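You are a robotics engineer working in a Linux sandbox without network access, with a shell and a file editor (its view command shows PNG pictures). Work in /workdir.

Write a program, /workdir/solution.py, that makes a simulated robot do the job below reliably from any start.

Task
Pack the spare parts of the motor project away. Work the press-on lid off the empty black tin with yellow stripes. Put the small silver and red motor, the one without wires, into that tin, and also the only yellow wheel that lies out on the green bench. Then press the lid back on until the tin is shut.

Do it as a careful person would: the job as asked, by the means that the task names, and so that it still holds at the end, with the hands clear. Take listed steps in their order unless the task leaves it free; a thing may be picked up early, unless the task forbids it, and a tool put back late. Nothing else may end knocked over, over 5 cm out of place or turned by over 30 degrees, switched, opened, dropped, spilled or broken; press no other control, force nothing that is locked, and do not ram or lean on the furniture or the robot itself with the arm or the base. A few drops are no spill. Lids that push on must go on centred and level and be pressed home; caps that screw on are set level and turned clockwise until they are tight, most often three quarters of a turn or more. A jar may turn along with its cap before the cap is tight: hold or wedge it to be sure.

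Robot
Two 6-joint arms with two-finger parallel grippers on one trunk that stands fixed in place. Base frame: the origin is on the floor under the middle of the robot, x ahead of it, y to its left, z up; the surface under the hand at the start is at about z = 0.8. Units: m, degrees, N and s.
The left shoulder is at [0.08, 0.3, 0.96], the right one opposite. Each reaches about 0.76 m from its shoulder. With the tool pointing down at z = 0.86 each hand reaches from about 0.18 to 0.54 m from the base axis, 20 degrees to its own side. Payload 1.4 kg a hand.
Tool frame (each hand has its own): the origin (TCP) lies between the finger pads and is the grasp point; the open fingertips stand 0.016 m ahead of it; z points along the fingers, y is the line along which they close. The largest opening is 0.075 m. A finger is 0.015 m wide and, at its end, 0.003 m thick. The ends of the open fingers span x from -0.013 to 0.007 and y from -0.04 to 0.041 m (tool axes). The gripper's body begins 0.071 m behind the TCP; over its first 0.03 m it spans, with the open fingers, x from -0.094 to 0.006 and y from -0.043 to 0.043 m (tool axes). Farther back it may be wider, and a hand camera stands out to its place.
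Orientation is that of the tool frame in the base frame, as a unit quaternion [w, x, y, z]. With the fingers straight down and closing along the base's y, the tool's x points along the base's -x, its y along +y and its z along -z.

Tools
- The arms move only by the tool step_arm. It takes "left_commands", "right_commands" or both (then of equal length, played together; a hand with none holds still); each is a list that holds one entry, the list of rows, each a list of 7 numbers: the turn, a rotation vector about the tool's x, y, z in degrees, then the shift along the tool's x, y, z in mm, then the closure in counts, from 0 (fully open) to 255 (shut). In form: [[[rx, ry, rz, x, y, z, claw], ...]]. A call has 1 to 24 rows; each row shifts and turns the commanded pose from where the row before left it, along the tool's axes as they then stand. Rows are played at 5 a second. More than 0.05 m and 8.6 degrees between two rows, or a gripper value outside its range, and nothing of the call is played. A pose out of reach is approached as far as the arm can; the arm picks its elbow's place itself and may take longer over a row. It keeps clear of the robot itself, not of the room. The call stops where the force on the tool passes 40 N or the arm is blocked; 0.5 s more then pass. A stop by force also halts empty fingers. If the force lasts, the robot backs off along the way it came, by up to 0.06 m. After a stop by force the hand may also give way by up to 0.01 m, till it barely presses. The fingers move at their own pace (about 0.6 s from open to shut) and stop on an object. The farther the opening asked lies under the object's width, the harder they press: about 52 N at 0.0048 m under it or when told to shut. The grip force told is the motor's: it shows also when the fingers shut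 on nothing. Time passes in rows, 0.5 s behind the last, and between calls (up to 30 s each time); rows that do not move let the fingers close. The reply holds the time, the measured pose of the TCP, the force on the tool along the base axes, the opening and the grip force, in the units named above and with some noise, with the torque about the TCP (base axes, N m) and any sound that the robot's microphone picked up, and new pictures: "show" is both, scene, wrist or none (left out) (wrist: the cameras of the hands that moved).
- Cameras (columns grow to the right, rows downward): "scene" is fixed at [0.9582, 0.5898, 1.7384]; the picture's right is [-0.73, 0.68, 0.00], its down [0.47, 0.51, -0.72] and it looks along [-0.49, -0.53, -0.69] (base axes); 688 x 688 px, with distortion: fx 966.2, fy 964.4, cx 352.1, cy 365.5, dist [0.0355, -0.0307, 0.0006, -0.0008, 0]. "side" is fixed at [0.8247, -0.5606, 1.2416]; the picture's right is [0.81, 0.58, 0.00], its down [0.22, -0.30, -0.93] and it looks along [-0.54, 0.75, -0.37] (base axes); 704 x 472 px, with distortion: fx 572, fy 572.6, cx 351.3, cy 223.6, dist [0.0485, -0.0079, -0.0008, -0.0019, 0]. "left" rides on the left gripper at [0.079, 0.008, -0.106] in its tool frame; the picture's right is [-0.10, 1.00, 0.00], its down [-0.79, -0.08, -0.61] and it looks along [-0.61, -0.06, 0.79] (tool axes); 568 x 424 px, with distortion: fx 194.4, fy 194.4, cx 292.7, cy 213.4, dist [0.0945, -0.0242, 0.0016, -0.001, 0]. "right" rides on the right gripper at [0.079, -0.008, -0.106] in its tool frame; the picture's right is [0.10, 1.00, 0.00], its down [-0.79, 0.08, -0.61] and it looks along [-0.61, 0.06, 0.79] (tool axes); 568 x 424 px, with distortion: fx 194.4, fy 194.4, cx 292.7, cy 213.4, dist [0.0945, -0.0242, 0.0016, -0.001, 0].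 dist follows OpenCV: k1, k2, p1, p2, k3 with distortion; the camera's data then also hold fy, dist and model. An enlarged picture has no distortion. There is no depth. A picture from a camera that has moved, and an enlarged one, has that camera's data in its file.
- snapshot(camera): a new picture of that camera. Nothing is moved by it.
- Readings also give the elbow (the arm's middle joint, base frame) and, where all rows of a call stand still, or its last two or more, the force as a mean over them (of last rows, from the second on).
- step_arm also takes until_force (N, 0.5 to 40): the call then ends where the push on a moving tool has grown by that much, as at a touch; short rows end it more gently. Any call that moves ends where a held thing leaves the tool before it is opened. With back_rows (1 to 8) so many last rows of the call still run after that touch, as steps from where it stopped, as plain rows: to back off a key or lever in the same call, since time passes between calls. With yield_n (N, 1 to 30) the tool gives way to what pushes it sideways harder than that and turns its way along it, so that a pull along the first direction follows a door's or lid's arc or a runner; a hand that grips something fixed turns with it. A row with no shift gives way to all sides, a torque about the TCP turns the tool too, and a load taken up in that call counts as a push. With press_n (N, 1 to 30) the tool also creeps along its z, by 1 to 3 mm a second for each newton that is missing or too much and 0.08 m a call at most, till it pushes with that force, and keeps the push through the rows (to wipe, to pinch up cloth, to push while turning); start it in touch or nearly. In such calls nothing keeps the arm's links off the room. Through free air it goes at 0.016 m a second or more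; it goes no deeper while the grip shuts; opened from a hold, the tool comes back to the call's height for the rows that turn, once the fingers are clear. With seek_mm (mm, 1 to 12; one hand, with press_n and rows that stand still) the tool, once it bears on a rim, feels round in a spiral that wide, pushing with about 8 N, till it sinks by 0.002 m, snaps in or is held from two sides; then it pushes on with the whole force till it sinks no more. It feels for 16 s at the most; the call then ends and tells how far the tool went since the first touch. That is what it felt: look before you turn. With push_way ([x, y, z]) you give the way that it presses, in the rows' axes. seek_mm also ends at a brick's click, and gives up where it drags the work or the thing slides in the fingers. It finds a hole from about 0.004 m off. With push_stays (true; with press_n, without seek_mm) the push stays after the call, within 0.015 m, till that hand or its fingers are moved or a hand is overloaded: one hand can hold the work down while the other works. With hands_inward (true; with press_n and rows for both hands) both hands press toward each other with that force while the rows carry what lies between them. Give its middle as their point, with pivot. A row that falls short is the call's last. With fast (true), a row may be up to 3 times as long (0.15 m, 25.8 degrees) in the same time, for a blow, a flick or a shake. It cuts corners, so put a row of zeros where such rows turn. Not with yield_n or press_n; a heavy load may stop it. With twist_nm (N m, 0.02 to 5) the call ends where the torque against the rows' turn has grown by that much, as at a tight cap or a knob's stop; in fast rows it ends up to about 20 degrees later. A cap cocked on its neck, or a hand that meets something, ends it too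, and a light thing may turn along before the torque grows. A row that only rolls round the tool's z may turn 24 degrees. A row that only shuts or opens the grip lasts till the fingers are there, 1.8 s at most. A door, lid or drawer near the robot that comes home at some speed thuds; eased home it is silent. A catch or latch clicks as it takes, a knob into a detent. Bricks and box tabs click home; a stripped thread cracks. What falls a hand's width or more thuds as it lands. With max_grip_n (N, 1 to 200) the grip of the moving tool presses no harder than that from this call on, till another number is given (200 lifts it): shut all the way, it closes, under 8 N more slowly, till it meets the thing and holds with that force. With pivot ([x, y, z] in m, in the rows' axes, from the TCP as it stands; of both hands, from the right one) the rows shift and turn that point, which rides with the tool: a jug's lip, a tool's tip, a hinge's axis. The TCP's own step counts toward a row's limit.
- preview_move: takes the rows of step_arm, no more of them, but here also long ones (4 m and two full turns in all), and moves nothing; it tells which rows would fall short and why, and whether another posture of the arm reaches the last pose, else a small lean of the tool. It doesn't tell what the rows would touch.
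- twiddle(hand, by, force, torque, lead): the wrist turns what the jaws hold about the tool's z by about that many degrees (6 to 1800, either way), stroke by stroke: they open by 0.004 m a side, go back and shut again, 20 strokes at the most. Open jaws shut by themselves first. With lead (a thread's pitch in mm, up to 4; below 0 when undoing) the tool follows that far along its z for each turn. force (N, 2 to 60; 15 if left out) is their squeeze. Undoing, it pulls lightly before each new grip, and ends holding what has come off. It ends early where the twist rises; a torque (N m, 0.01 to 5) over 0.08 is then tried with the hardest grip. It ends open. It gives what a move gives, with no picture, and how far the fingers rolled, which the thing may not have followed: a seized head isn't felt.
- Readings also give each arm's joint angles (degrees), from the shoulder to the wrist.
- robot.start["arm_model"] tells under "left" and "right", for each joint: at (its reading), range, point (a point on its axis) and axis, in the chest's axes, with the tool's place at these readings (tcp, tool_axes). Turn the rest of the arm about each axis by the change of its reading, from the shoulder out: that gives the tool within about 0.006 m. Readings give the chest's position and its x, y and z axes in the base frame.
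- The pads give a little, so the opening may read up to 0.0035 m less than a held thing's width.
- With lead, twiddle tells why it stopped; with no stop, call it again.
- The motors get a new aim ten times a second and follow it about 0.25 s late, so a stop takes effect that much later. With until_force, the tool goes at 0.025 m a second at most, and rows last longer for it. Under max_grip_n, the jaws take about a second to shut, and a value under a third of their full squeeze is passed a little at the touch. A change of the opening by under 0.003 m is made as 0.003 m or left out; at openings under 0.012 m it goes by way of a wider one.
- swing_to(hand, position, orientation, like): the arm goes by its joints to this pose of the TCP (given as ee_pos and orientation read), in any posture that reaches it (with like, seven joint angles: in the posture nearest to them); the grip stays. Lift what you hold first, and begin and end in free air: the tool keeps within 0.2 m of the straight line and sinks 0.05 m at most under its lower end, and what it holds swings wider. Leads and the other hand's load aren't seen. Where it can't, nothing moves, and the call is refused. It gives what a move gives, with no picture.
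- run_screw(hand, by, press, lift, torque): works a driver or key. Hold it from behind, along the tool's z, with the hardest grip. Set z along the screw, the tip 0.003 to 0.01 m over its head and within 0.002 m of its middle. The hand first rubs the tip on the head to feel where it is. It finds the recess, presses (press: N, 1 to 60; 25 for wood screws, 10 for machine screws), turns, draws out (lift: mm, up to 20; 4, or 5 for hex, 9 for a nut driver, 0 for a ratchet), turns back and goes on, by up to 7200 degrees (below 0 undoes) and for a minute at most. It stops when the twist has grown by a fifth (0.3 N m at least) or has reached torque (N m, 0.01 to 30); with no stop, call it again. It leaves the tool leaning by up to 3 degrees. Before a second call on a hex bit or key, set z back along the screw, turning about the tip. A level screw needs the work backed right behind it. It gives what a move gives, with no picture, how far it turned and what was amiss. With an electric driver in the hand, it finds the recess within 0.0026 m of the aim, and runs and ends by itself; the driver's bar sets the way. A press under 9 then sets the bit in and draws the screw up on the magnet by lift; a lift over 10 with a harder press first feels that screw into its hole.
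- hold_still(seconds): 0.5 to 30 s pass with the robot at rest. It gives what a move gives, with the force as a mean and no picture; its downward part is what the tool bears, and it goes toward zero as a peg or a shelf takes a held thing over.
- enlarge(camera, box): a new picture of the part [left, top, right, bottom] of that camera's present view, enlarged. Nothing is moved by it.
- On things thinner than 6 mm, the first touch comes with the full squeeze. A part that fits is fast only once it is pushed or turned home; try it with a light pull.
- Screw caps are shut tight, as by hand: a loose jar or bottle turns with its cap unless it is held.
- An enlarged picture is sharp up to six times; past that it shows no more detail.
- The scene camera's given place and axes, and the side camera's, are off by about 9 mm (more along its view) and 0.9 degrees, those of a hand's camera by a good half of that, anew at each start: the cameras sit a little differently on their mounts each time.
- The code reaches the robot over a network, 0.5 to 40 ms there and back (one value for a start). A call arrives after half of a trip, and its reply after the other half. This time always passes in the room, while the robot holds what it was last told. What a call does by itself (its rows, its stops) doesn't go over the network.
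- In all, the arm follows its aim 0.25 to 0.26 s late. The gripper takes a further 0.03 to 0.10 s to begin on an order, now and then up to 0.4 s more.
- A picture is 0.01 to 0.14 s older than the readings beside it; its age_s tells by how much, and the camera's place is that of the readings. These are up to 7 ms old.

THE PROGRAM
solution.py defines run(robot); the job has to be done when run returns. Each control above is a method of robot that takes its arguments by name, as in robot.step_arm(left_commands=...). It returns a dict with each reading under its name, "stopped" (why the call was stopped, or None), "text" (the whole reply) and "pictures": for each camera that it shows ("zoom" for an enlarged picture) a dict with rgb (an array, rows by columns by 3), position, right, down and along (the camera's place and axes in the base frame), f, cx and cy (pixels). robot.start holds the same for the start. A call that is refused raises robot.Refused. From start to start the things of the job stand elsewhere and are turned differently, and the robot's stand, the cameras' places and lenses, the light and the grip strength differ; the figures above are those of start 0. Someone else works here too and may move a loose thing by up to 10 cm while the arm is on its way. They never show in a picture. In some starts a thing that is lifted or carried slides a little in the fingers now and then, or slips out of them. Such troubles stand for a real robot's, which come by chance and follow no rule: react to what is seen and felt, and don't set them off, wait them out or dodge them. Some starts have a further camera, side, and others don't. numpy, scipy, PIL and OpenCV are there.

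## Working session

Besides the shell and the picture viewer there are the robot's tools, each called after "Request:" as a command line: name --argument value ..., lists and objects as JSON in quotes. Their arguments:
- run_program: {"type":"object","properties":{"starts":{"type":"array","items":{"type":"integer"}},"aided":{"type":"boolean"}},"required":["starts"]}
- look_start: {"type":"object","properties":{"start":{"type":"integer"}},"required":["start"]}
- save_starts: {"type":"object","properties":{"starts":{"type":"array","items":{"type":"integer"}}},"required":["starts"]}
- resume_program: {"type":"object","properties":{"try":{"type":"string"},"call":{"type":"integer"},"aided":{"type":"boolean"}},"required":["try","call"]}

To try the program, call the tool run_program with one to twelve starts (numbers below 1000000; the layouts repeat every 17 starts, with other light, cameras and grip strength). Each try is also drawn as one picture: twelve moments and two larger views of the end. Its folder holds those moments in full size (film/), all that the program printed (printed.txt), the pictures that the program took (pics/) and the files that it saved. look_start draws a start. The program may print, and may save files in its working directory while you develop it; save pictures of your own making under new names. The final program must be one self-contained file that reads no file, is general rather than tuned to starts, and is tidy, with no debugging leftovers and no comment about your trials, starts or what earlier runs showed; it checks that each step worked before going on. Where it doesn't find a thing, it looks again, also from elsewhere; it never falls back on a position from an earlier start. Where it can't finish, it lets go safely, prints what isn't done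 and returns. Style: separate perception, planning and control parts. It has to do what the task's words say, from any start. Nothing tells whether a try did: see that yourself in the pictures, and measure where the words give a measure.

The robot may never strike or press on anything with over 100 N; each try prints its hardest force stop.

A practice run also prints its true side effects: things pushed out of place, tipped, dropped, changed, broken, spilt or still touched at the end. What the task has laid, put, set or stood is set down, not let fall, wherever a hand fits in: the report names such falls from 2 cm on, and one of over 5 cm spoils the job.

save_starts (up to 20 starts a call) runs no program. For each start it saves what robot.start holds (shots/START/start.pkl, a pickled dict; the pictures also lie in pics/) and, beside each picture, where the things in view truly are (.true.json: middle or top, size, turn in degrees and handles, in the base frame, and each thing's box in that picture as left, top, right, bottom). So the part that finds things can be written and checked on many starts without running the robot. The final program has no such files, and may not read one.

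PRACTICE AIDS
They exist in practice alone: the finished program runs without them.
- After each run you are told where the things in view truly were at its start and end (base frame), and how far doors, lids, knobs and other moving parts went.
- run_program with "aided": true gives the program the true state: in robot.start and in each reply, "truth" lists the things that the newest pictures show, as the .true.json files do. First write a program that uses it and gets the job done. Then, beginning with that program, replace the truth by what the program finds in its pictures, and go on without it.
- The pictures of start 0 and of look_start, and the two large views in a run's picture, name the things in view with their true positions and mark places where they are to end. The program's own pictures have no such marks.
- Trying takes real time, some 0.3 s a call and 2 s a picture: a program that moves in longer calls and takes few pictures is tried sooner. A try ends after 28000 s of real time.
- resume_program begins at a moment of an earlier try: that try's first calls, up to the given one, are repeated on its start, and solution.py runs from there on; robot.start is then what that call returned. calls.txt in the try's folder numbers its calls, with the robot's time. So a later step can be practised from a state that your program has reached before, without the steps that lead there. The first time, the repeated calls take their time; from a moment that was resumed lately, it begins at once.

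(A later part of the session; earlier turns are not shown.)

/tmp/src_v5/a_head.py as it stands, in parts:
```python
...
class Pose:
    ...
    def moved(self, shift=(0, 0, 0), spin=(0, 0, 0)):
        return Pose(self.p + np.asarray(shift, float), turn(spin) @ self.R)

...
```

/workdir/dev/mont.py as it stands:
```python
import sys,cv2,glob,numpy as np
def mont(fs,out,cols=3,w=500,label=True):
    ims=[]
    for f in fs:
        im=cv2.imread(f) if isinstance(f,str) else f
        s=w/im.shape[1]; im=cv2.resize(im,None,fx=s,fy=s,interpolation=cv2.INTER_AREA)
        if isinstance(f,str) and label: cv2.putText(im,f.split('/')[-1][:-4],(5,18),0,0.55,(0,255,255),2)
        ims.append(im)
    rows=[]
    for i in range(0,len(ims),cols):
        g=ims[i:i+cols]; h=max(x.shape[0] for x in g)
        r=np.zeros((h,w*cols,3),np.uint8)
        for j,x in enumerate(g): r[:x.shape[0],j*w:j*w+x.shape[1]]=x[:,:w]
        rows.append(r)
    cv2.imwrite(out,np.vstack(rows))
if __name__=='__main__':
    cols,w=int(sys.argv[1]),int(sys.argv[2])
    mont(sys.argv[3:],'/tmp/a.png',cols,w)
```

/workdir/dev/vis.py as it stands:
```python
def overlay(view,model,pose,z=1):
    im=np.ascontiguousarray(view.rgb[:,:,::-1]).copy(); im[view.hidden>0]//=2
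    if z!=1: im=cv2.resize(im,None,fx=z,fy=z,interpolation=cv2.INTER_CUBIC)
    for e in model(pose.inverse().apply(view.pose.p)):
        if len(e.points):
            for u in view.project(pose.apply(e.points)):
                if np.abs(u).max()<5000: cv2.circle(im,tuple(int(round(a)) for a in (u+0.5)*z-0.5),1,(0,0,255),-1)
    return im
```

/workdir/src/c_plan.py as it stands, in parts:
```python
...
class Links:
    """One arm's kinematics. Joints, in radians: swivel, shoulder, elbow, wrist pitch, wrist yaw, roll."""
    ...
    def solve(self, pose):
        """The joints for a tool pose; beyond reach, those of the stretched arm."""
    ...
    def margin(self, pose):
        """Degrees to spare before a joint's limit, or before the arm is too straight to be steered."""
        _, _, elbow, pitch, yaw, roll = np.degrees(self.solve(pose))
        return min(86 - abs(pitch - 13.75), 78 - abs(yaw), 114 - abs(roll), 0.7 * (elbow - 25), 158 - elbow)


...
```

Request:
resume_program --try "043_start211" --call 148

```text
start 211: the program ran to its end; ended at 135 s after 0 calls; force stops 0; side effects: none; picture: runs/044_start211/film.png
truly, at the start (base frame, m): empty wax polish tin middle [0.437, 0.023, 0.835], turned 123.0 degrees; spare motor middle [0.515, -0.102, 0.808], turned -90.0 degrees; push-on toy wheel middle [0.479, 0.146, 0.803], turned -20.0 degrees; red spare motor shaft middle [0.515, -0.121, 0.807], turned to 0.0 degrees (shut 0.0, open 360.0); wood offcut middle [0.63, -0.39, 0.805], turned -75.0 degrees; lid middle [0.437, 0.023, 0.873], turned 123.0 degrees; lolly stick middle [0.603, 0.475, 0.801], turned -92.0 degrees; white motor lead middle [0.664, -0.202, 0.809]; wood offcut middle [0.615, -0.48, 0.805], turned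 -35.0 degrees; lolly stick middle [0.625, 0.49, 0.801], turned -87.0 degrees; blue motor lead middle [0.683, -0.206, 0.809]; sawn pine block middle [0.7, -0.335, 0.81], turned 5.0 degrees; wired motor middle [0.675, -0.173, 0.808], turned 90.0 degrees; hot glue stick middle [0.717, 0.42, 0.803], turned 4.0 degrees; red push-in terminal middle [0.757, -0.259, 0.809], turned to 0.0 degrees (shut 0.0, open 90.0); black push-in terminal middle [0.757, -0.241, 0.809], turned to 0.0 degrees (shut 0.0, open 90.0)
truly, at the end (base frame, m): empty wax polish tin middle [0.439, 0.023, 0.835], turned 127.0 degrees; spare motor middle [0.463, -0.027, 0.808], turned -151.0 degrees; push-on toy wheel middle [0.479, 0.146, 0.803], turned -20.0 degrees; red spare motor shaft middle [0.446, -0.036, 0.807], turned to -0.0 degrees (shut 0.0, open 360.0); ringed propeller middle [0.669, -0.033, 0.816], turned -90.0 degrees; pinwheel pin middle [0.669, -0.033, 0.816], turned to 0.0 degrees (shut 0.0, open 360.0); stalked bottle cap middle [0.671, -0.014, 0.81], turned 89.0 degrees; toy phone bottle middle [0.668, 0.047, 0.81], turned 87.0 degrees; lid middle [0.386, 0.158, 0.802], turned 147.0 degrees; wired motor middle [0.675, -0.173, 0.808], turned 90.0 degrees; white motor lead middle [0.664, -0.202, 0.809]; blue motor lead middle [0.683, -0.206, 0.809]; notched wooden stick middle [0.748, 0.049, 0.809], turned -90.0 degrees; lolly stick middle [0.603, 0.475, 0.801], turned -92.0 degrees; black push-in terminal middle [0.757, -0.241, 0.809], turned to 0.0 degrees (shut 0.0, open 90.0); lolly stick middle [0.625, 0.49, 0.801], turned -87.0 degrees
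truly, parts that move: red spare motor shaft turns from 0 (shut) to 360 (open) degrees: 0 at the start, 0 to 0 on the way, -0 at the end; red push-in terminal turns from 0 (shut) to 90 (open) degrees: 0 at the start, 0 to 0 on the way, 0 at the end; black push-in terminal turns from 0 (shut) to 90 (open) degrees: 0 at the start, 0 to 0 on the way, 0 at the end; pinwheel pin turns from 0 (shut) to 360 (open) degrees: 0 at the start, 0 to 0 on the way, 0 at the end; battery box switch slides from 0 (shut) to 8 (open) mm: -0 at the start, -0 to -0 on the way, -0 at the end
time_s: 134.9
left_ee_pos: [0.3312, 0.371, 0.9603]
left_orientation: [0.003, 0.213, 0.977, 0.002]
left_ft_force: [-1.3, 0.2, -0.8]
left_wrist_torque: [0.03, -0.03, -0.01]
left_width: 0.0751
left_finger_force: 0.1
left_joint angles: [-9.6, 9.2, 0.0, 99.0, 71.3, 90.1, -34.2]
left_elbow: [0.1222, 0.3099, 1.221]
right_ee_pos: [0.486, -0.0258, 0.883]
right_orientation: [-0.24, 0.784, -0.46, -0.34]
right_ft_force: [-5.6, -0.7, -3.9]
right_wrist_torque: [0.25, -0.69, 0.02]
right_width: 0.0545
right_finger_force: 0.1
right_joint angles: [21.7, 60.7, 0.0, 41.0, 81.5, 40.8, -99.0]
right_elbow: [0.2919, -0.2081, 1.089]
right hand out of reach, approached as far as the arm can: row 8 (row 8: joint 4 at its end (1 is at the shoulder); short by 0.012 m and 0.0 degrees)
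right joints allow a turn about the tool's z of: [0.0, -10.0]
chest position: [-0.0001, -0.0, 0.9599]
chest axes: [[1.0, 0.0, 0.0], [0.0, 1.0, 0.0], [0.0, 0.0, 1.0]]
{'stopped': None, 'time_s': 134.9, 'left_ee_pos': [0.3312, 0.371, 0.9603], 'left_orientation': [0.003, 0.213, 0.977, 0.002], 'left_ft_force': [-1.3, 0.2, -0.8], 'left_wrist_torque': [0.03, -0.03, -0.01], 'left_width': 0.0751, 'left_finger_force': 0.1, 'left_joint angles': [-9.6, 9.2, 0.0, 99.0, 71.3, 90.1, -34.2], 'left_elbow': [0.1222, 0.3099, 1.221], 'right_ee_pos': [0.486, -0.0258, 0.883], 'right_orientation': [-0.24, 0.784, -0.46, -0.34], 'right_ft_force': [-5.6, -0.7, -3.9], 'right_wrist_torque': [0.25, -0.69, 0.02], 'right_width': 0.0545, 'right_finger_force': 0.1, 'right_joint angles': [21.7, 60.7, 0.0, 41.0, 81.5, 40.8, -99.0], 'right_elbow': [0.2919, -0.2081, 1.089], 'right hand out of reach, approached as far as the arm can': 'row 8 (row 8: joint 4 at its end (1 is at the shoulder); short by 0.012 m and 0.0 degrees)', "right joints allow a turn about the tool's z of": [0.0, -10.0], 'chest position': [-0.0001, -0.0, 0.9599], 'chest axes': [[1.0, 0.0, 0.0], [0.0, 1.0, 0.0], [0.0, 0.0, 1.0]]}
```

```bash
cd /workdir && python3 - <<'E'
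import pickle
s=pickle.load(open('shots/0/start.pkl','rb'))
m=s['arm_model']['right']
print(type(m)); 
for k,v in (m.items() if isinstance(m,dict) else enumerate(m)): print(k,v)
E
cd dev; python3 - <<'E'
from lib import *
L=Links([0.06,-0.3,0.96])
w,x,y,z=[-0.24, 0.784, -0.46, -0.34]
P=Pose(np.array([0.486, -0.0258, 0.883]),Rotation.from_quat([x,y,z,w]).as_matrix())
for dz in (-0.06,-0.03,0,0.012,0.02,0.04): print(dz,np.degrees(L.solve(P.moved(UP*dz))).round(1),L.margin(P.moved(UP*dz)))
E
```

```text
<class 'dict'>
at [0.26, 26.77, 0.0, 93.31, 59.75, 89.45, -0.22]
range [[-148.0, 173.0], [-88.0, 118.0], [0.0, 0.0], [2.0, 175.0], [-88.0, 88.0], [2.0, 178.0], [-118.0, 118.0]]
point [[0.06, -0.3, -0.0409], [0.08, -0.2999, 0.0], [0.08, -0.2999, 0.0], [0.1989, -0.2994, 0.2357], [0.441, -0.2983, 0.1648], [0.4807, -0.2981, 0.091], [0.4413, -0.298, 0.0556]]
axis [[0.0, 0.0, 1.0], [-0.0045, 1.0, 0.0], [0.0, 0.0, 0.0], [-0.0045, 1.0, 0.0], [-0.0045, 1.0, 0.0], [-1.0, -0.0045, -0.003], [0.003, 0.0096, -1.0]]
slides [False, False, False, False, False, False, False]
tcp [0.3977, -0.2971, -0.0756]
tool_axes [[-1.0, -0.0082, -0.0031], [-0.0083, 0.9999, 0.0096], [0.003, 0.0096, -1.0]]
-0.06 [21.7 62.3 37.8 83.  49.1 98.9] 8.938924218828896
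-0.03 [21.7 60.9 33.6 88.6 49.1 98.9] 6.036967522223842
0 [21.7 60.6 27.3 95.2 49.1 98.9] 1.6277176865578769
0.012 [21.7 61.  23.9 98.2 49.1 98.9] -0.7934223954139558
0.02 [ 21.7  61.5  21.1 100.5  49.1  98.9] -2.74363421873145
0.04 [ 21.7  64.6  10.3 108.1  49.1  98.9] -10.258638930322576
```

```bash
cd /workdir && wc -l src/*.py && cat src/d_ctl.py
```

```text
  111 src/a_head.py
  545 src/b_see.py
  155 src/c_plan.py
  244 src/d_ctl.py
  596 src/e_job.py
 1651 total
# ---------------------------------------------------------------- control

class Setback(Exception):
    """Something did not go as planned; the step is to be taken up afresh."""


def close_up(robot, camera, view, point, half):
    """An enlarged picture of what lies within `half` of a point, or None if that is outside the view."""
    pixel = view.project(point)
    if view.depth(point) < 0.03 or np.any(pixel < 0) or np.any(pixel > view.size):
        return None
    span = np.minimum(half * view.scale(point) / view.size.min(), 0.5) * view.size
    corner = np.clip(pixel - span, 0, view.size - 2 * span)
    return robot.enlarge(camera=camera, box=[int(v) for v in (*corner, *(corner + 2 * span))])["pictures"]["zoom"]


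def within(along, across, up, roll=1.0):
    """How closely a hand is to be placed: mm along the grip, across it and upward, and degrees of sideways lean."""
    return np.array([along * MM, across * MM, up * MM, *np.radians([roll, 1.3, 1.5])])


class Arm:
    """One arm with its gripper and camera.

    The joints are soft and stick, so each is aimed beyond its goal: by its `PLAY` in the way that it
    last went, by a learnt `trim` for its sag, and by what it takes to push with a wanted force.
    """
    PLAY = np.radians([0.1, 0.45, 0.17, 0.15, 0.1, 0.1])
    MOST_TRIM = np.radians([1.5, 2.0, 2.0, 3.0, 3.0, 3.0])
    STIFFNESS = np.array([80.0, 80.0, 80.0, 10.0, 10.0, 10.0])
    FULL_WIDTH = 0.075

    def __init__(self, robot, side, hear):
        self.robot, self.side, self.hear, self.reply = robot, side, hear, robot.start
        self.outward = 1 if side == "left" else -1
        self.links = Links(np.array(robot.start["chest position"]) + [0.06, 0.3 * self.outward, 0])
        self.skew = IDENTITY
        self.mount = IDENTITY
        self.trim = np.zeros(6)
        self.claw = 0
        self.shunned = []
        self.load, self.load_pose = None, IDENTITY
        self._restart_from_reading()
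        picture = robot.snapshot(camera=side)["pictures"][side]
        self.lens = View(picture)
        self.eye = self.reading.inverse() @ given_pose(picture)

    # -- readings

    @property
    def reading(self):
        w, x, y, z = self.reply[self.side + "_orientation"]
        return Pose(np.array(self.reply[self.side + "_ee_pos"], float), Rotation.from_quat([x, y, z, w]).as_matrix())

    @property
    def pose(self):
        """The tool's pose, with the lean taken out that level things have shown its reading to have."""
        return self.reading @ self.skew

    @property
    def tip(self):
        return self.pose.apply(TIP)

    @property
    def width(self):
        return self.reply[self.side + "_width"]

    @property
    def load_tilt(self):
        """The fingers' tilt at which the load is level."""
        x, _, z = self.load_pose.axis
        return np.degrees(np.arctan2(-x, -z))

    # -- motion

    def stance(self, thing, height, tilts, **options):
        return choose_stance(self.links, thing, height, tilts, shunned=self.shunned, **options)

    def _restart_from_reading(self):
        self.aim = self.reading
        self.joints = self.links.solve(self.aim)
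        self.wanted, self.sense = self.joints, np.zeros(6)

    def _solve(self, pose):
        return self.links.solve(pose @ self.skew.inverse())

    def _rows_to(self, target):
        count = int(max(np.linalg.norm(target.p - self.aim.p) / 0.045, self.aim.angle_to(target) / 8)) + 1
        poses = [self.aim.toward(target, k / count) for k in range(count + 1)]
        self.aim = target
        steps = [a.inverse() @ b for a, b in zip(poses, poses[1:])]
        return [[*np.degrees(turn_vector(s.R)).tolist(), *(s.p / MM).tolist(), self.claw] for s in steps]

    def _send(self, rows, **options):
        for first in range(0, len(rows), 24):
            self.reply = self.robot.step_arm(**{self.side + "_commands": [rows[first:first + 24]]}, **options)
            self.hear(str(self.reply.get("heard") or ""))
            head = self.reply["text"].split("time_s")[0].strip()  #D
            if head: dbg("TEXT", head[:300])  #D
            if self.reply["stopped"]:
                self._restart_from_reading()
                raise Setback(f"the {self.side} arm was stopped: {self.reply['stopped']}")

    def _follow(self, path, pushes=None):
        rows = []
        for joints, push in zip(path, pushes if pushes is not None else np.zeros(len(path))):
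            wanted = joints + self.trim - self.links.forward(joints)[1][2] * push / self.STIFFNESS
            self.sense = np.where(np.abs(wanted - self.wanted) > 2e-4, np.sign(wanted - self.wanted), self.sense)
            self.joints, self.wanted = joints, wanted
            rows += self._rows_to(self.links.forward(wanted + self.PLAY * self.sense)[0])
        self._send(rows)

    def travel(self, target):
        """Go by the joints, easing in and out, through free air."""
        start, end = self.joints, self._solve(target)
        count = int(max(np.linalg.norm(target.p - self.pose.p) / 0.022, np.degrees(np.abs(end - start)).max() / 4)) + 2
        self._follow([start + (end - start) * (1 - np.cos(np.pi * k / count)) / 2 for k in range(1, count + 1)])

    def slide(self, target, step=0.010):
        """Go in a straight line."""
        start = self.links.forward(self.joints)[0] @ self.skew
        count = int(max(np.linalg.norm(target.p - start.p) / step, start.angle_to(target) / 4)) + 1
        self._follow([self._solve(start.toward(target, k / count)) for k in range(1, count + 1)])

    def miss(self, target):
        """What the fingertips lack to the target (shifts, turns) along the grip, across it and up; and those axes."""
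        across = unit(target.R[:, 1] * [1, 1, 0])
        axes = np.kron(np.eye(2), [np.cross(across, UP), across, UP])
        return axes @ [*(target.apply(TIP) - self.tip), *turn_vector(target.R @ self.pose.R.T)], axes

    def place(self, target, tolerance):
        """Go in a straight line through free air, and correct until the reading agrees.

        The shoulder sticks most, so the last corrections are left to the other joints.
        If something holds the hand up, the corrections are taken back.
        """
        self.slide(target)
        trim = self.trim
        for gain in (0.7,) * 6 + (0.4,) * 6:
            error, axes = self.miss(target)
            if np.all(np.abs(error) < tolerance):
                break
            jacobian = self.links.forward(self.joints)[1]
            jacobian[:3] += np.cross(jacobian[3:].T, target.R @ TIP).T
            effect = axes @ jacobian / tolerance[:, None]
            for stays in (1, []):
                usable = effect.copy()
                usable[:, stays] = 0
                change = np.linalg.lstsq(usable, error / tolerance, rcond=None)[0]
                if np.abs(usable @ change - error / tolerance).max() < 0.7:
                    break
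            change[np.abs(effect * change).max(0) < 0.4] = 0
            self.trim = np.clip(self.trim + gain * change, -self.MOST_TRIM, self.MOST_TRIM)
            self._follow([self.joints])
        if self.miss(target)[0][2] < -max(0.0015, 1.5 * tolerance[2]):
            dbg("    held up", self.miss(target)[0][:3] / MM, np.degrees(self.trim - trim))  #D
            self.trim = trim
            self._follow([self.joints])
        STATS.append((gain, np.abs(self.miss(target)[0] / tolerance).max(), 1))  #D

    def rise(self, height=HOVER, step=0.012):
        """Lift the fingertips straight up to this height over the bench, or as near to it as is within reach."""
        for lift in np.arange(BENCH + height - self.tip[2], 0.003, -0.005):
            target = self.pose.moved(UP * lift)
            if self.links.margin(target) > -10:
                return self.slide(target, step)

    def touch_down(self, target, reach=0.016):
        """Sink to the target and up to `reach` beyond, until the hand stops following; gives the fingertips' height."""
        heights = []
        trace = []  #D
        for depth in np.arange(0.0, reach + 0.0121, 0.003):
            goal = target.moved(-UP * depth)
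            self.slide(goal, 0.004)
            heights.append(self.tip[2])
            trace.append((self.tip - target.apply(TIP)) / MM)  #D
            if len(heights) > 2 and heights[-3] - heights[-1] < 0.001 and self.pose.p[2] - goal.p[2] > 0.007:
                self.slide(target.moved(UP * (self.pose.p[2] - target.p[2] - 0.003)))
                dbg("    touch z", np.array(trace)[:, 2].round(1), "xy", trace[0][:2].round(1), trace[-1][:2].round(1), "eased", ((self.tip - target.apply(TIP)) / MM).round(1))  #D
                return self.tip[2]
        dbg("    touch z", np.array(trace)[:, 2].round(1))  #D
        raise Setback("the hand met nothing where it should have")

    def push_down(self, force):
        """Bear straight down on what the fingertips stand on."""
        self._follow([self.joints] * 5, [force * 0.6, force * 0.8, force, force, force])

    def tip_back(self, angle, force):
        """Lean the fingers further about their tips, while bearing down."""
        start = self.links.forward(self.joints)[0] @ self.skew
        turns = [turn(start.R[:, 1] * -np.radians(a)) @ start.R for a in (angle / 2, angle)]
        self._follow([self._solve(Pose(start.apply(TIP) - axes @ TIP, axes)) for axes in turns], [force] * 2)

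    def grip(self, width, force=200):
        self.claw = int(np.clip(round(255 * (1 - width / self.FULL_WIDTH)), 0, 255))
        self._send([[0, 0, 0, 0, 0, 0, self.claw]] * 3, max_grip_n=force)

    # -- the camera

    @property
    def camera(self):
        return (self.pose @ self.eye @ self.mount).p

    def _view(self, picture):
        view = View(picture, self.pose @ self.reading.inverse() @ given_pose(picture) @ self.mount)
        view.hide([self.pose.apply(solid) for solid in finger_solids(self.width)], 0.001)
        return view

    def hide_load(self, view):
        if self.load:
            radius, height = self.load.radius / MM, self.load.height / MM
            view.hide([(self.pose @ self.load_pose).apply(np.vstack([ring(radius, -2, 24), ring(radius, height, 24)]))])

    def _enlarge(self, point, half):
        self.lens.pose = self.pose @ self.eye @ self.mount
        return close_up(self.robot, self.side, self.lens, point, half)

    def wide_view(self):
        return self._view(self.robot.snapshot(camera=self.side)["pictures"][self.side])

    def close_view(self, point, half):
        picture = self._enlarge(point, half)
        return picture and self._view(picture)

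    @property
    def calibrated(self):
        return self.mount is not IDENTITY

    def calibrate(self):
        """Tie the camera to the fingertips; they have to be open, with bare bench behind them."""
        view = View(self._enlarge(self.pose.apply([0.006, 0, 0.005]), 0.046))
        seen = find_fingertips(view, self.reading, self.width)
        if seen is not None:
            self.mount = view.pose.inverse() @ self.reading @ seen.inverse() @ view.pose
        dbg("calibrate", self.side, seen is not None and (self.mount.p / MM).round(1), np.degrees(turn_vector(self.mount.R)))  #D
        return seen is not None

    def level_by(self, thing):
        """Correct the tool's lean by a thing that is known to stand level; gives that thing's corrected pose."""
        before = self.pose
        self.skew = Pose(np.zeros(3), self.reading.R.T @ upright(thing.axis).T @ before.R)
        return self.pose @ before.inverse() @ thing
```

```bash
cd /workdir && cat src/e_job.py
```

```text
# ---------------------------------------------------------------- the job

@dataclass(frozen=True)
class Grip:
    """How a thing is taken off the bench.

    That is the squeeze, the widths that mean it is held, the play (mm) that the fingers have along the grip and
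    across it, the tilts to choose from, and the ways to come at it (each an opening with its yaws).
    """
    force: float
    widths: tuple
    play: tuple
    tilts: tuple
    ways: tuple


GRIPS = {
    LID: Grip(25, (0.064, 0.074), (2.5, 1.8), (20, 14, 26, 32), ((0.075, ANY_YAW),)),
    WHEEL: Grip(25, (0.022, 0.033), (2.5, 3.5), (20, 10, 0, 30, -10, 38, -20, 45),
                ((0.050, ANY_YAW), (0.042, ANY_YAW))),
    MOTOR: Grip(30, (0.013, 0.040), (4.5, 4.5), (10, 20, 0, 30, -10, 38, -20, -30, 45),
                ((0.046, lengthwise(0, 10, 20, 30, 40)), (0.038, lengthwise(0, 10, 20, 30)),
                 (0.054, lengthwise(80, 90)))),
}
LID_WIDTHS = (0.066, 0.0698)
ENTRY_TILTS = (23, 28, 33, 38)
WORK_AREA = bench_grid((0.20, 0.70), (-0.48, 0.48), 0.003)
LOOKOUTS = ((0.42, 0.10), (0.42, 0.34), (0.32, 0.12), (0.48, 0.22))


def around(point, radius):
    return WORK_AREA[apart(WORK_AREA, point) < radius]


class Job:
    def __init__(self, robot):
        self.robot = robot
        self.arms = [Arm(robot, side, self.hear) for side in ("left", "right")]
        self.fixed_cameras = [name for name in ("scene", "side") if name in robot.start["pictures"]]
        self.known = {}
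        self.left_hand_at = {}
        self.tin_fit = None
        self.latched, self.pressed = True, False
        self.parked = set()

    # -- finding things

    def hear(self, sound):
        """The lid pops as it comes loose and snaps as it goes home."""
        if "pop" in sound or "snap" in sound:
            self.latched = sound.rfind("snap") > sound.rfind("pop")
            dbg("    heard", sound)  #D

    def spot(self, kind, wide, enlarge, places):
        """The thing's fit among the likeliest places of a wide view, or None."""
        def examine(guess):
            close = enlarge(guess.p + kind.middle, kind.bound + 0.015)
            fit = close and recognise(close, kind, guess)
            log_fit(kind, close, guess, fit)  #D
            return fit if fit and is_proven(wide, kind, fit) and abs(fit.pose.p[2] - BENCH) < 0.04 else None

        return best_of(map(examine, candidates(wide, kind, places, 3)))

    def fixed_view(self, camera):
        return View(self.robot.snapshot(camera=camera)["pictures"][camera])

    def spot_from_afar(self, kind, camera, places):
        wide = self.fixed_view(camera)

        def enlarge(point, half):
            picture = close_up(self.robot, camera, wide, point, half)
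            return picture and View(picture)

        return self.spot(kind, wide, enlarge, places)

    def spot_by_hand(self, kind, arm, places):
        return self.spot(kind, arm.wide_view(), arm.close_view, places)

    def glance(self, kind, arms, places=WORK_AREA):
        """Look for a thing with the fixed cameras and those of these arms, as they stand."""
        fit = best_of(itertools.chain((self.spot_from_afar(kind, name, places) for name in self.fixed_cameras),
                                      (self.spot_by_hand(kind, arm, places) for arm in arms)))
        return fit and self.note(kind, fit)

    def search(self, kind):
        """Look for a thing from here and then from other places; gives its pose, or None."""
        found = self.glance(kind, self.arms)
        for (x, y), arm in itertools.product(LOOKOUTS, self.arms):
            if not found:
                place = standing([x, y * arm.outward, BENCH])
                self.hover(arm, Stance(bearing(place.p - arm.links.base), 10).over(place, HOVER + 0.02))
                found = self.glance(kind, [arm])
        return found

    def find(self, kind):
        """Where a thing was last seen; it is searched for if that is not known."""
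        if kind not in self.known and not self.search(kind):
            raise Setback(f"the {kind.name} is nowhere to be seen")
        return self.known[kind]

    def note(self, kind, fit):
        if kind is TIN:
            self.tin_fit = fit
        self.left_hand_at.pop(kind, None)
        self.known[kind] = Pose(fit.pose.p, fit.pose.R if kind is MOTOR else np.eye(3))
        return self.known[kind]

    @property
    def tin_is_open(self):
        return self.tin_fit.offset is None

    def look(self, arm, kind, floor=None):
        """Measure a thing with a hand's camera; a motor that shows too little from low down keeps its last measure.

        `floor` is the bench's height, if the hand has felt it; the steeper the view, the more that tells.
        """
        guess = self.known.pop(kind)
        view = arm.close_view(guess.p + kind.middle, kind.bound + 0.012)
        if view:
            arm.hide_load(view)
        fit = view and recognise(view, kind, guess)
        log_fit(kind, view, guess, fit, arm)  #D
        fit = fit or self.spot_by_hand(kind, arm, around(guess.p, 0.16))
        if not fit and kind is MOTOR and arm.tip[2] - guess.p[2] < 0.07:
            fit = view and not looks_bare(view, guess.p[None], 0.007)[0] and Fit(guess, {})
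            dbg("    kept", bool(fit))  #D
        if not fit:
            raise Setback(f"the {kind.name} is not where it was")
        if floor is not None:
            x, y, z = unit(fit.pose.p + UP * kind.height - arm.camera)
            run = max(1 / z, 2 * z)
            fit.pose.p = fit.pose.p + (floor - fit.pose.p[2]) * np.array([x * run, y * run, 1])
        elif kind is not MOTOR:
            fit.pose = arm.level_by(fit.pose)
        return self.note(kind, fit)

    def obstacles(self, but=None):
        return [(kind, pose) for kind, pose in self.known.items() if kind is not but]

    # -- bringing a hand to a thing

    def park(self, arm):
        if arm not in self.parked:
            arm.rise()
            arm.travel(Stance(-25 * arm.outward, 0).over(standing([0.33, 0.37 * arm.outward, BENCH]), HOVER + 0.03))
            self.parked.add(arm)

    def hover(self, arm, pose):
        for other in self.arms:
            if other is not arm:
                self.park(other)
        self.parked.discard(arm)
        arm.rise()
        arm.travel(pose)

    def engage(self, kind, arms, plan):
        """Bring the best placed hand over a thing, following it if it is moved; plan(arm, thing) gives a stance."""
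        for _ in range(5):
            thing = on_bench(self.find(kind))
            options = [(arm, stance) for arm in arms for stance in [plan(arm, thing)] if stance]
            if not options:
                del self.known[kind]
                raise Setback(f"the {kind.name} is out of reach")
            arm, stance = max(options, key=lambda option: option[1].merit)
            dbg("engage", kind.name, arm.side, stance.yaw, stance.tilt, stance.opening, round(stance.merit), thing.p * 1000)  #D
            self.hover(arm, stance.over(thing, HOVER))
            seen = self.look(arm, kind)
            as_planned = apart(seen.p, thing.p) < 0.03 and seen.angle_to(thing) < 20
            if as_planned and (kind is TIN or self.has_room(arm, stance, kind)):
                return arm, stance
        raise Setback(f"the {kind.name} cannot be got at")

    def has_room(self, arm, stance, kind):
        """Whether the hand can go down to a thing; a tin close to that is measured with the same camera first."""
        tin = self.find(TIN)
        if apart(tin.p, self.known[kind].p) < 0.16:
            fit = self.spot_by_hand(TIN, arm, around(tin.p, 0.06))
            if fit:
                self.note(TIN, fit)
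        dbg("  room", stance.room(self.known[kind], 0.002, self.obstacles(kind)))  #D
        return stance.room(self.known[kind], 0.002, self.obstacles(kind)) > 0.002

    def line_up(self, arm, kind, aim, tolerance):
        """Go to aim(thing), and look and correct until the hand is seen to be there."""
        skew, trim = arm.skew, arm.trim
        for _ in range(4):
            arm.place(aim(self.known[kind]), tolerance)
            error, _ = arm.miss(aim(self.look(arm, kind)))
            if arm.skew.angle_to(skew) > 2.5:
                arm.skew, arm.trim = skew, trim
                raise Setback(f"the hand is tipping the {kind.name}")
            dbg("  line_up", kind.name, "h %.1f" % ((arm.tip[2] - self.known[kind].p[2]) / MM), "err", (error[:3] / MM).round(1), np.degrees(error[3:]).round(1))  #D
            if apart(error, 0) > 0.02:
                raise Setback(f"the {kind.name} has moved")
            if np.all(np.abs(error) < 2 * tolerance) or kind is MOTOR and abs(error[1]) < 0.004:
                return

    def stance_at_tin(self, arm, kind, tin):
        """How this arm would bring a thing to the tin, or None if it cannot."""
        if kind is not LID:
            return arm.stance(tin, 0.035, ENTRY_TILTS)
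        return arm.stance(tin, TIN_TOP, (arm.load_tilt,) if arm.load is LID else GRIPS[LID].tilts)

    def carry_to_tin(self, arm):
        kind = arm.load
        _, stance = self.engage(TIN, [arm], lambda arm, tin: self.stance_at_tin(arm, kind, tin))
        self.check_held(kind)
        if not self.tin_is_open:
            raise Setback("the tin is not open")
        return stance

    # -- taking and laying down

    def holder(self, kind):
        """The arm that holds this thing, if one still does."""
        for arm in self.arms:
            if arm.load is kind:
                low, high = GRIPS[kind].widths
                if low < arm.width < high:
                    return arm
                self.let_go_of_load(arm)
        return None

    def let_go_of_load(self, arm):
        self.left_hand_at[arm.load] = arm.tip
        arm.load = None

    def check_held(self, kind):
        if not self.holder(kind):
            raise Setback(f"the {kind.name} is not in the hand")

    def stance_to_fetch(self, arm, kind, thing):
        """How this arm would take a thing off the bench; it counts for much that it also reaches the tin."""
        grip, onward = GRIPS[kind], self.stance_at_tin(arm, kind, self.find(TIN))
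        tilts = (onward.tilt, *grip.tilts) if onward and kind is LID else grip.tilts
        stances = []
        for rank, (opening, yaws) in enumerate(grip.ways):
            stance = arm.stance(thing, 0.002, tilts, yaws=yaws, opening=opening, obstacles=self.obstacles(kind))
            if stance:
                stance.merit += (100 + onward.merit if onward else 0) - 10 * rank
                stances.append(stance)
        return max(stances, key=lambda stance: stance.merit, default=None)

    def straddle(self, arm, kind, stance):
        """Set the open fingertips on the bench, one on each side of a thing."""
        play = np.array(GRIPS[kind].play)
        close, start = within(*play * 0.4, 2, 0.4), 0.006 if kind is MOTOR else 0.003
        self.line_up(arm, kind, lambda thing: stance.over(thing, 0.050), within(3, 3, 4))
        self.line_up(arm, kind, lambda thing: stance.over(thing, kind.height + 0.008), close)
        for leeway in (1, 1, 1.3, 1.6):
            floor = arm.touch_down(stance.over(self.known[kind], stance.heel + start), start + 0.018) - stance.heel
            dbg("  floor", "%.1f" % ((floor - self.known[kind].p[2]) / MM))  #D
            if floor - self.known[kind].p[2] > 0.009:
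                raise Setback(f"the hand did not get down to the {kind.name}")
            error, _ = arm.miss(stance.over(self.look(arm, kind, floor), 0))
            dbg("  at bench", kind.name, (error[:2] / MM).round(1))  #D
            if apart(error, 0) > 0.025:
                raise Setback(f"the {kind.name} has moved")
            if np.all(np.abs(error[:2]) < leeway * play * MM):
                return
            arm.slide(arm.pose.moved(UP * 0.008))
            arm.place(stance.over(self.known[kind], stance.heel + 0.007), close)
            start = 0.002
        raise Setback(f"the fingers do not get round the {kind.name}")

    def fetch(self, kind):
        """Take a thing off the bench; gives the arm that holds it."""
        arm, stance = self.engage(kind, self.arms, lambda arm, thing: self.stance_to_fetch(arm, kind, thing))
        stance.ahead = 0.003 * np.sign(stance.tilt)
        arm.grip(stance.opening)
        self.straddle(arm, kind, stance)
        arm.grip(0, GRIPS[kind].force)
        arm.load, arm.load_pose = kind, arm.pose.inverse() @ self.known.pop(kind)
        dbg("  gripped", kind.name, arm.width)  #D
        self.check_held(kind)
        arm.rise()
        self.check_held(kind)
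        return arm

    def lay_down(self, arm, shared=False):
        """Set what the hand holds down on bare bench; `shared` means that both hands should reach it there."""
        kind, opening = arm.load, min(round(arm.width + 0.025, 3), arm.FULL_WIDTH)
        bases = [a.links.base for a in (self.arms if shared else [arm])]
        spots = rank_spots(arm.tip, self.obstacles(), bases, kind.radius + 0.06)
        tilts, yaws = arm.load_tilt + np.array([0, -8, 8, -16, 16]), lengthwise(0, 10, 20) if shared else ANY_YAW
        for _ in range(6):
            views = [arm.wide_view(), *map(self.fixed_view, self.fixed_cameras)]
            bare = np.any([looks_bare(view, spots, kind.radius + 0.03) for view in views], 0)
            dbg("  spots", len(spots), bare.sum(), "tilt", tilts[0])  #D
            options = ((spot, arm.stance(spot, 0.002, tilts, yaws=yaws, opening=opening, obstacles=self.obstacles()))
                       for spot in map(standing, spots[np.argsort(~bare, kind="stable")][:12]))
            spot, stance = next(((spot, stance) for spot, stance in options
                                 if stance and stance.room(spot, 0.002, self.obstacles()) > 0.003), (None, None))
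            if not stance:
                break
            self.hover(arm, stance.over(spot, HOVER))
            if looks_bare(arm.wide_view(), spot.p[None], kind.radius + 0.012)[0]:
                arm.place(stance.over(spot, 0.022), within(3, 3, 3))
                floor = arm.touch_down(stance.over(spot, 0.020), 0.045) - stance.heel
                self.check_held(kind)
                laid = arm.pose @ arm.load_pose
                self.let_go_of_load(arm)
                arm.grip(opening)
                self.known[kind] = Pose(np.array([*laid.p[:2], floor]), yawed(bearing(laid.R[:, 0]) * (kind is MOTOR)))
                arm.rise(0.05, 0.006)
                self.look(arm, kind)
                return
            spots = spots[apart(spots, spot.p) > 0.05]
        raise Setback(f"no bare place was found for the {kind.name}")

    def in_hand(self, kind):
        """An arm that holds the thing and reaches the tin; if need be, the thing changes hands by way of the bench."""
        arm = self.holder(kind) or self.fetch(kind)
        if not self.stance_at_tin(arm, kind, self.find(TIN)):
            self.lay_down(arm, shared=True)
            arm = self.fetch(kind)
        return arm

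    # -- opening the tin

    def engage_lid_on_tin(self):
        """Bring a hand over the lid; if that lies askew, so that the fingers close across the way it has shifted."""
        def plan(arm, tin):
            offset, yaws = np.zeros(3) if self.tin_is_open else self.tin_fit.offset, ANY_YAW
            if apart(offset, 0) > 0.004:
                yaws = [(yaw, 40 * abs(np.cross(heading(yaw), unit(offset * [1, 1, 0]))[2])) for yaw, _ in ANY_YAW]
            return arm.stance(tin, TIN_TOP, GRIPS[LID].tilts, yaws=yaws)

        return self.engage(TIN, self.arms, plan)

    def lever_lid(self, arm):
        """Pinch the lid's edge lightly, slide the fingertips down on to the tin's rim, then squeeze and rock."""
        arm.grip(0.063, 8)
        s = "w %.1f" % (arm.width / MM)  #D
        if self.latched and arm.width > LID_WIDTHS[0]:
            arm.push_down(10)
            s += " push %.1f" % (arm.width / MM)  #D
        arm.grip(0.063, 200 if self.latched else GRIPS[LID].force)
        s += " full %.1f" % (arm.width / MM)  #D
        for angle in (5, 5, -8, -8):
            if self.latched and LID_WIDTHS[0] < arm.width < LID_WIDTHS[1]:
                arm.tip_back(angle, 10)
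                s += " tip %.1f" % (arm.width / MM)  #D
        dbg("  pry", s, self.latched)  #D

    def lift_lid(self, arm, tin, lid):
        """Lift the gripped lid and tell whether it is off; if it snaps back or the tin comes along, lower it again."""
        grasp, self.latched = arm.pose, False
        for lift in (0.008, 0.016, 0.028):
            if not self.latched:
                arm.slide(grasp.moved(UP * lift), 0.004)
        if arm.width < LID_WIDTHS[0]:
            raise Setback("the lid is not in the hand")
        if not self.latched:
            carried = arm.pose @ grasp.inverse() @ tin
            view = arm.close_view(carried.p + TIN.middle, TIN.bound + 0.012)
            log_fit(TIN, view, carried, lid_on_tin(view, [carried]), arm)  #D
            self.latched = lid_on_tin(view, [carried]) is not None
        if not self.latched:
            arm.load, arm.load_pose = LID, grasp.inverse() @ lid
            arm.rise()
            self.measure_held_lid(arm)
            self.latched = self.look(arm, TIN).p[2] > tin.p[2] + 0.012
        if self.latched:
            arm.load, self.known[TIN] = None, tin
            arm.place(grasp.moved(UP * 0.003), within(2, 2, 2))
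        return not self.latched

    def take_lid(self, arm, stance, pry):
        """Take the lid off the tin; one that is latched only with `pry`.

        The grip's width tells whether the fingertips are over the lid's edge, on it, or under it on the tin.
        """
        def lid(tin):
            return tin.moved(UP * TIN_TOP + (0 if self.tin_is_open else self.tin_fit.offset * [1, 1, 0]))

        def aim(height):
            lift = height - TIN_TOP + stance.ahead * np.tan(np.radians(stance.tilt))
            return lambda tin: stance.over(lid(tin), lift)

        stance.ahead, yaw, height = 0.0035, stance.yaw, 0.0704
        arm.grip(0.075)
        self.line_up(arm, TIN, aim(0.094), within(2, 2, 3))
        for attempt in range(1, 13):
            self.line_up(arm, TIN, aim(0.081), within(1, 0.7, 1.5, 0.5))
            if self.tin_is_open or self.latched and not pry:
                return
            self.line_up(arm, TIN, aim(height), within(0.8, 0.8, 0.4, 0.3))
            tin, before = self.known[TIN], arm.pose
            dbg("  pry h %.1f latched %s offset" % (height / MM, self.latched), self.tin_fit.offset is not None and self.tin_fit.offset / MM)  #D
            with contextlib.suppress(Setback):
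                if self.latched:
                    self.lever_lid(arm)
                else:
                    arm.grip(0, GRIPS[LID].force)
            width = arm.width
            unheard = attempt % 4 == 0 and width < LID_WIDTHS[1]
            if width > LID_WIDTHS[0] and (unheard or not self.latched) and self.lift_lid(arm, tin, lid(tin)):
                return
            arm.grip(0.075)
            arm.slide(before.moved(UP * 0.011))
            height += -0.001 if width < LID_WIDTHS[0] else 0.0006 if width > LID_WIDTHS[1] else -0.0001
            stance.yaw = yaw + (0, 8, -8)[attempt % 3]
        raise Setback("the lid does not come off")

    def measure_held_lid(self, arm):
        self.check_held(LID)
        guess = arm.pose @ arm.load_pose
        view = arm.close_view(guess.p, 0.045)
        fit = inspect_lid(view, [guess])
        log_fit(LID, view, guess, fit, arm)  #D
        if fit:
            arm.load_pose = arm.pose.inverse() @ fit.pose
        dbg("  lid in hand", fit and arm.load_pose.p / MM, fit and round(fit.pose.lean, 1), round(arm.load_tilt))  #D

    def open_tin(self):
        if not self.holder(LID):
            arm, stance = self.engage_lid_on_tin()
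            if not self.tin_is_open:
                self.take_lid(arm, stance, pry=True)
        if self.holder(LID):
            self.lay_down(self.holder(LID))

    # -- filling the tin

    def put_in_tin(self, arm, kind):
        """Reach as deep into the tin as the fingers fit, and open them there."""
        stance = self.carry_to_tin(arm)
        opening = arm.width + 0.005
        depth, stance.ahead = deepest_entry(stance.tilt, opening)
        self.line_up(arm, TIN, lambda tin: stance.over(tin, TIN_TOP + 0.014), within(1.5, 1.5, 3))
        above = arm.pose
        for share in (0.4, 1.0):
            arm.place(stance.over(self.known[TIN], TIN_TOP - share * depth), within(1.5, 1.5, 2))
        dbg("  in tin", stance.tilt, "%.0f" % (depth / MM), arm.miss(stance.over(self.known[TIN], TIN_TOP - depth))[0][:3] / MM, arm.width)  #D
        self.check_held(kind)
        self.let_go_of_load(arm)
        arm.grip(opening)
        arm.grip(opening - 0.004)
        dbg("  released", arm.width, arm.reply[arm.side + "_finger_force"])  #D
        arm.slide(above, 0.006)
        arm.rise()
        arm.grip(0.075)

    def stow(self, kind):
        """What lies in the tin cannot be seen: a thing is in it if it left the hand there and is not on the bench."""
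        tin = self.find(TIN)
        if not self.holder(kind) and kind in self.left_hand_at and apart(self.left_hand_at[kind], tin.p) < 0.06:
            if not self.search(kind):
                return
        arm = self.in_hand(kind)
        self.put_in_tin(arm, kind)
        if self.glance(kind, [arm], around(self.known[TIN].p, 0.12)):
            raise Setback(f"the {kind.name} lies beside the tin")

    # -- shutting the tin

    def seat_lid(self, arm):
        """Lay the held lid on the tin, centred and level; gives the stance that the hand had."""
        def aim(gap):
            def pose(tin):
                lid = stance.over(tin, TIN_TOP) @ arm.load_pose
                return Pose(tin.p + UP * (TIN_TOP + gap), upright(lid.axis).T @ lid.R) @ arm.load_pose.inverse()
            return pose

        self.measure_held_lid(arm)
        stance = self.carry_to_tin(arm)
        self.measure_held_lid(arm)
        self.line_up(arm, TIN, aim(0.030), within(1.5, 1.5, 3))
        self.line_up(arm, TIN, aim(0.012), within(0.6, 0.6, 1.5, 0.5))
        self.measure_held_lid(arm)
        tin = self.known[TIN]
        target = aim(0.005)(tin)
        for _ in range(4):
            arm.place(target, within(0.4, 0.4, 0.8, 0.5))
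            view = arm.close_view(tin.p + TIN.middle, TIN.bound + 0.012)
            fit = lid_on_tin(view, [tin])
            log_fit(TIN, view, tin, fit, arm)  #D
            dbg("  seat offset", fit and fit.offset / MM)  #D
            if not fit or apart(fit.offset, 0) < 0.0008 and fit.offset[2] < 0.0045:
                break
            target = target.moved(arm.tip - target.apply(TIP) + UP * 0.003 - fit.offset)
        self.check_held(LID)
        self.let_go_of_load(arm)
        arm.grip(0.075)
        arm.rise(TIN_TOP + 0.025, 0.005)
        self.look(arm, TIN)
        return stance

    def press_lid(self, arm, stance):
        """Press the lid's middle with the shut fingertips, ever harder, until it snaps home."""
        stance.ahead = 0.004
        arm.grip(0, 30)
        for height in (0.014, 0.0075):
            arm.place(stance.over(self.known[TIN], TIN_TOP + height), within(1, 1, 1))
        with contextlib.suppress(Setback):
            for force in (5, 12, 18, 24, 30, 34, 38):
                if not self.latched:
                    arm.push_down(force)
                    dbg("  press", force, (arm.tip - self.known[TIN].p) / MM)  #D
            arm.push_down(0)
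        self.pressed = True
        arm.rise(TIN_TOP + 0.03)
        arm.grip(0.075)
        self.look(arm, TIN)

    def lid_is_within(self, shift, lift):
        """Whether the lid was last seen this close to its home."""
        dbg("  lid offset", self.tin_fit.offset is not None and self.tin_fit.offset / MM)  #D
        return not self.tin_is_open and apart(self.tin_fit.offset, 0) < shift and self.tin_fit.offset[2] < lift

    def shut_tin(self):
        """A lid that lies askew, or that would not go home under a press, is taken up and laid on anew."""
        self.find(TIN)
        if not self.holder(LID) and not self.tin_is_open:
            arm, stance = self.engage_lid_on_tin()
            self.line_up(arm, TIN, lambda tin: stance.over(tin, TIN_TOP + 0.025), within(2, 2, 3))
            if not self.latched and (self.pressed or not self.lid_is_within(0.002, 0.005)):
                self.take_lid(arm, stance, pry=False)
        if self.holder(LID) or self.tin_is_open:
            self.latched = self.pressed = False
            arm = self.in_hand(LID)
            stance = self.seat_lid(arm)
        if not self.latched:
            if not self.lid_is_within(0.002, 0.005):
                raise Setback("the lid does not lie centred")
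            self.press_lid(arm, stance)
        if not (self.latched and self.lid_is_within(0.003, 0.003)):
            self.latched = False
            raise Setback("the lid has not snapped home")

    # -- the course of the job

    def prepare(self):
        for arm in self.arms:
            for _ in range(4):
                if not arm.calibrated and not arm.calibrate():
                    arm.travel(arm.pose.moved([0.02, 0, 0.02]))
        for arm in self.arms:
            self.park(arm)
        for arm in self.arms:
            if not arm.calibrated and not arm.calibrate():
                raise Setback(f"the {arm.side} camera does not see its fingertips")
        for kind in (TIN, MOTOR, WHEEL):
            self.glance(kind, self.arms)

    def recover(self):
        """Get the hands free and up, keeping hold of what they carry; they are to come from another side next time."""
        for kind in GRIPS:
            self.holder(kind)
        self.known.pop(TIN, None)
        for arm in self.arms:
            arm.shunned.append(arm.pose)
            if arm.load is None and arm.width > 0.06:
                arm.grip(0.075)
            arm.rise()
            if arm.load is None:
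                arm.grip(0.075)

    def persist(self, step, tries=10):
        for _ in range(tries):
            try:
                step()
                return True
            except (Setback, self.robot.Refused) as setback:
                print(f"Setback: {setback}")
                with contextlib.suppress(Setback, self.robot.Refused):
                    self.recover()
        return False

    def clear_hands(self):
        for arm in self.arms:
            if arm.load and self.holder(arm.load):
                self.lay_down(arm)
            self.park(arm)

    def do(self):
        steps = [("getting ready", self.prepare),
                 ("taking the lid off", self.open_tin),
                 ("putting the motor in", lambda: self.stow(MOTOR)),
                 ("putting the wheel in", lambda: self.stow(WHEEL)),
                 ("pressing the lid on", self.shut_tin)]
        while steps and self.persist(steps[0][1]):
            dbg("DONE", steps[0][0])  #D
            steps.pop(0)
        self.persist(self.clear_hands)
        if steps:
            print("Not done: " + ", ".join(name for name, _ in steps))
        else:
            print("The parts are packed and the tin is shut.")


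def run(robot):
    robot = Spy(robot)  #D
    Job(robot).do()
    finish()  #D
```

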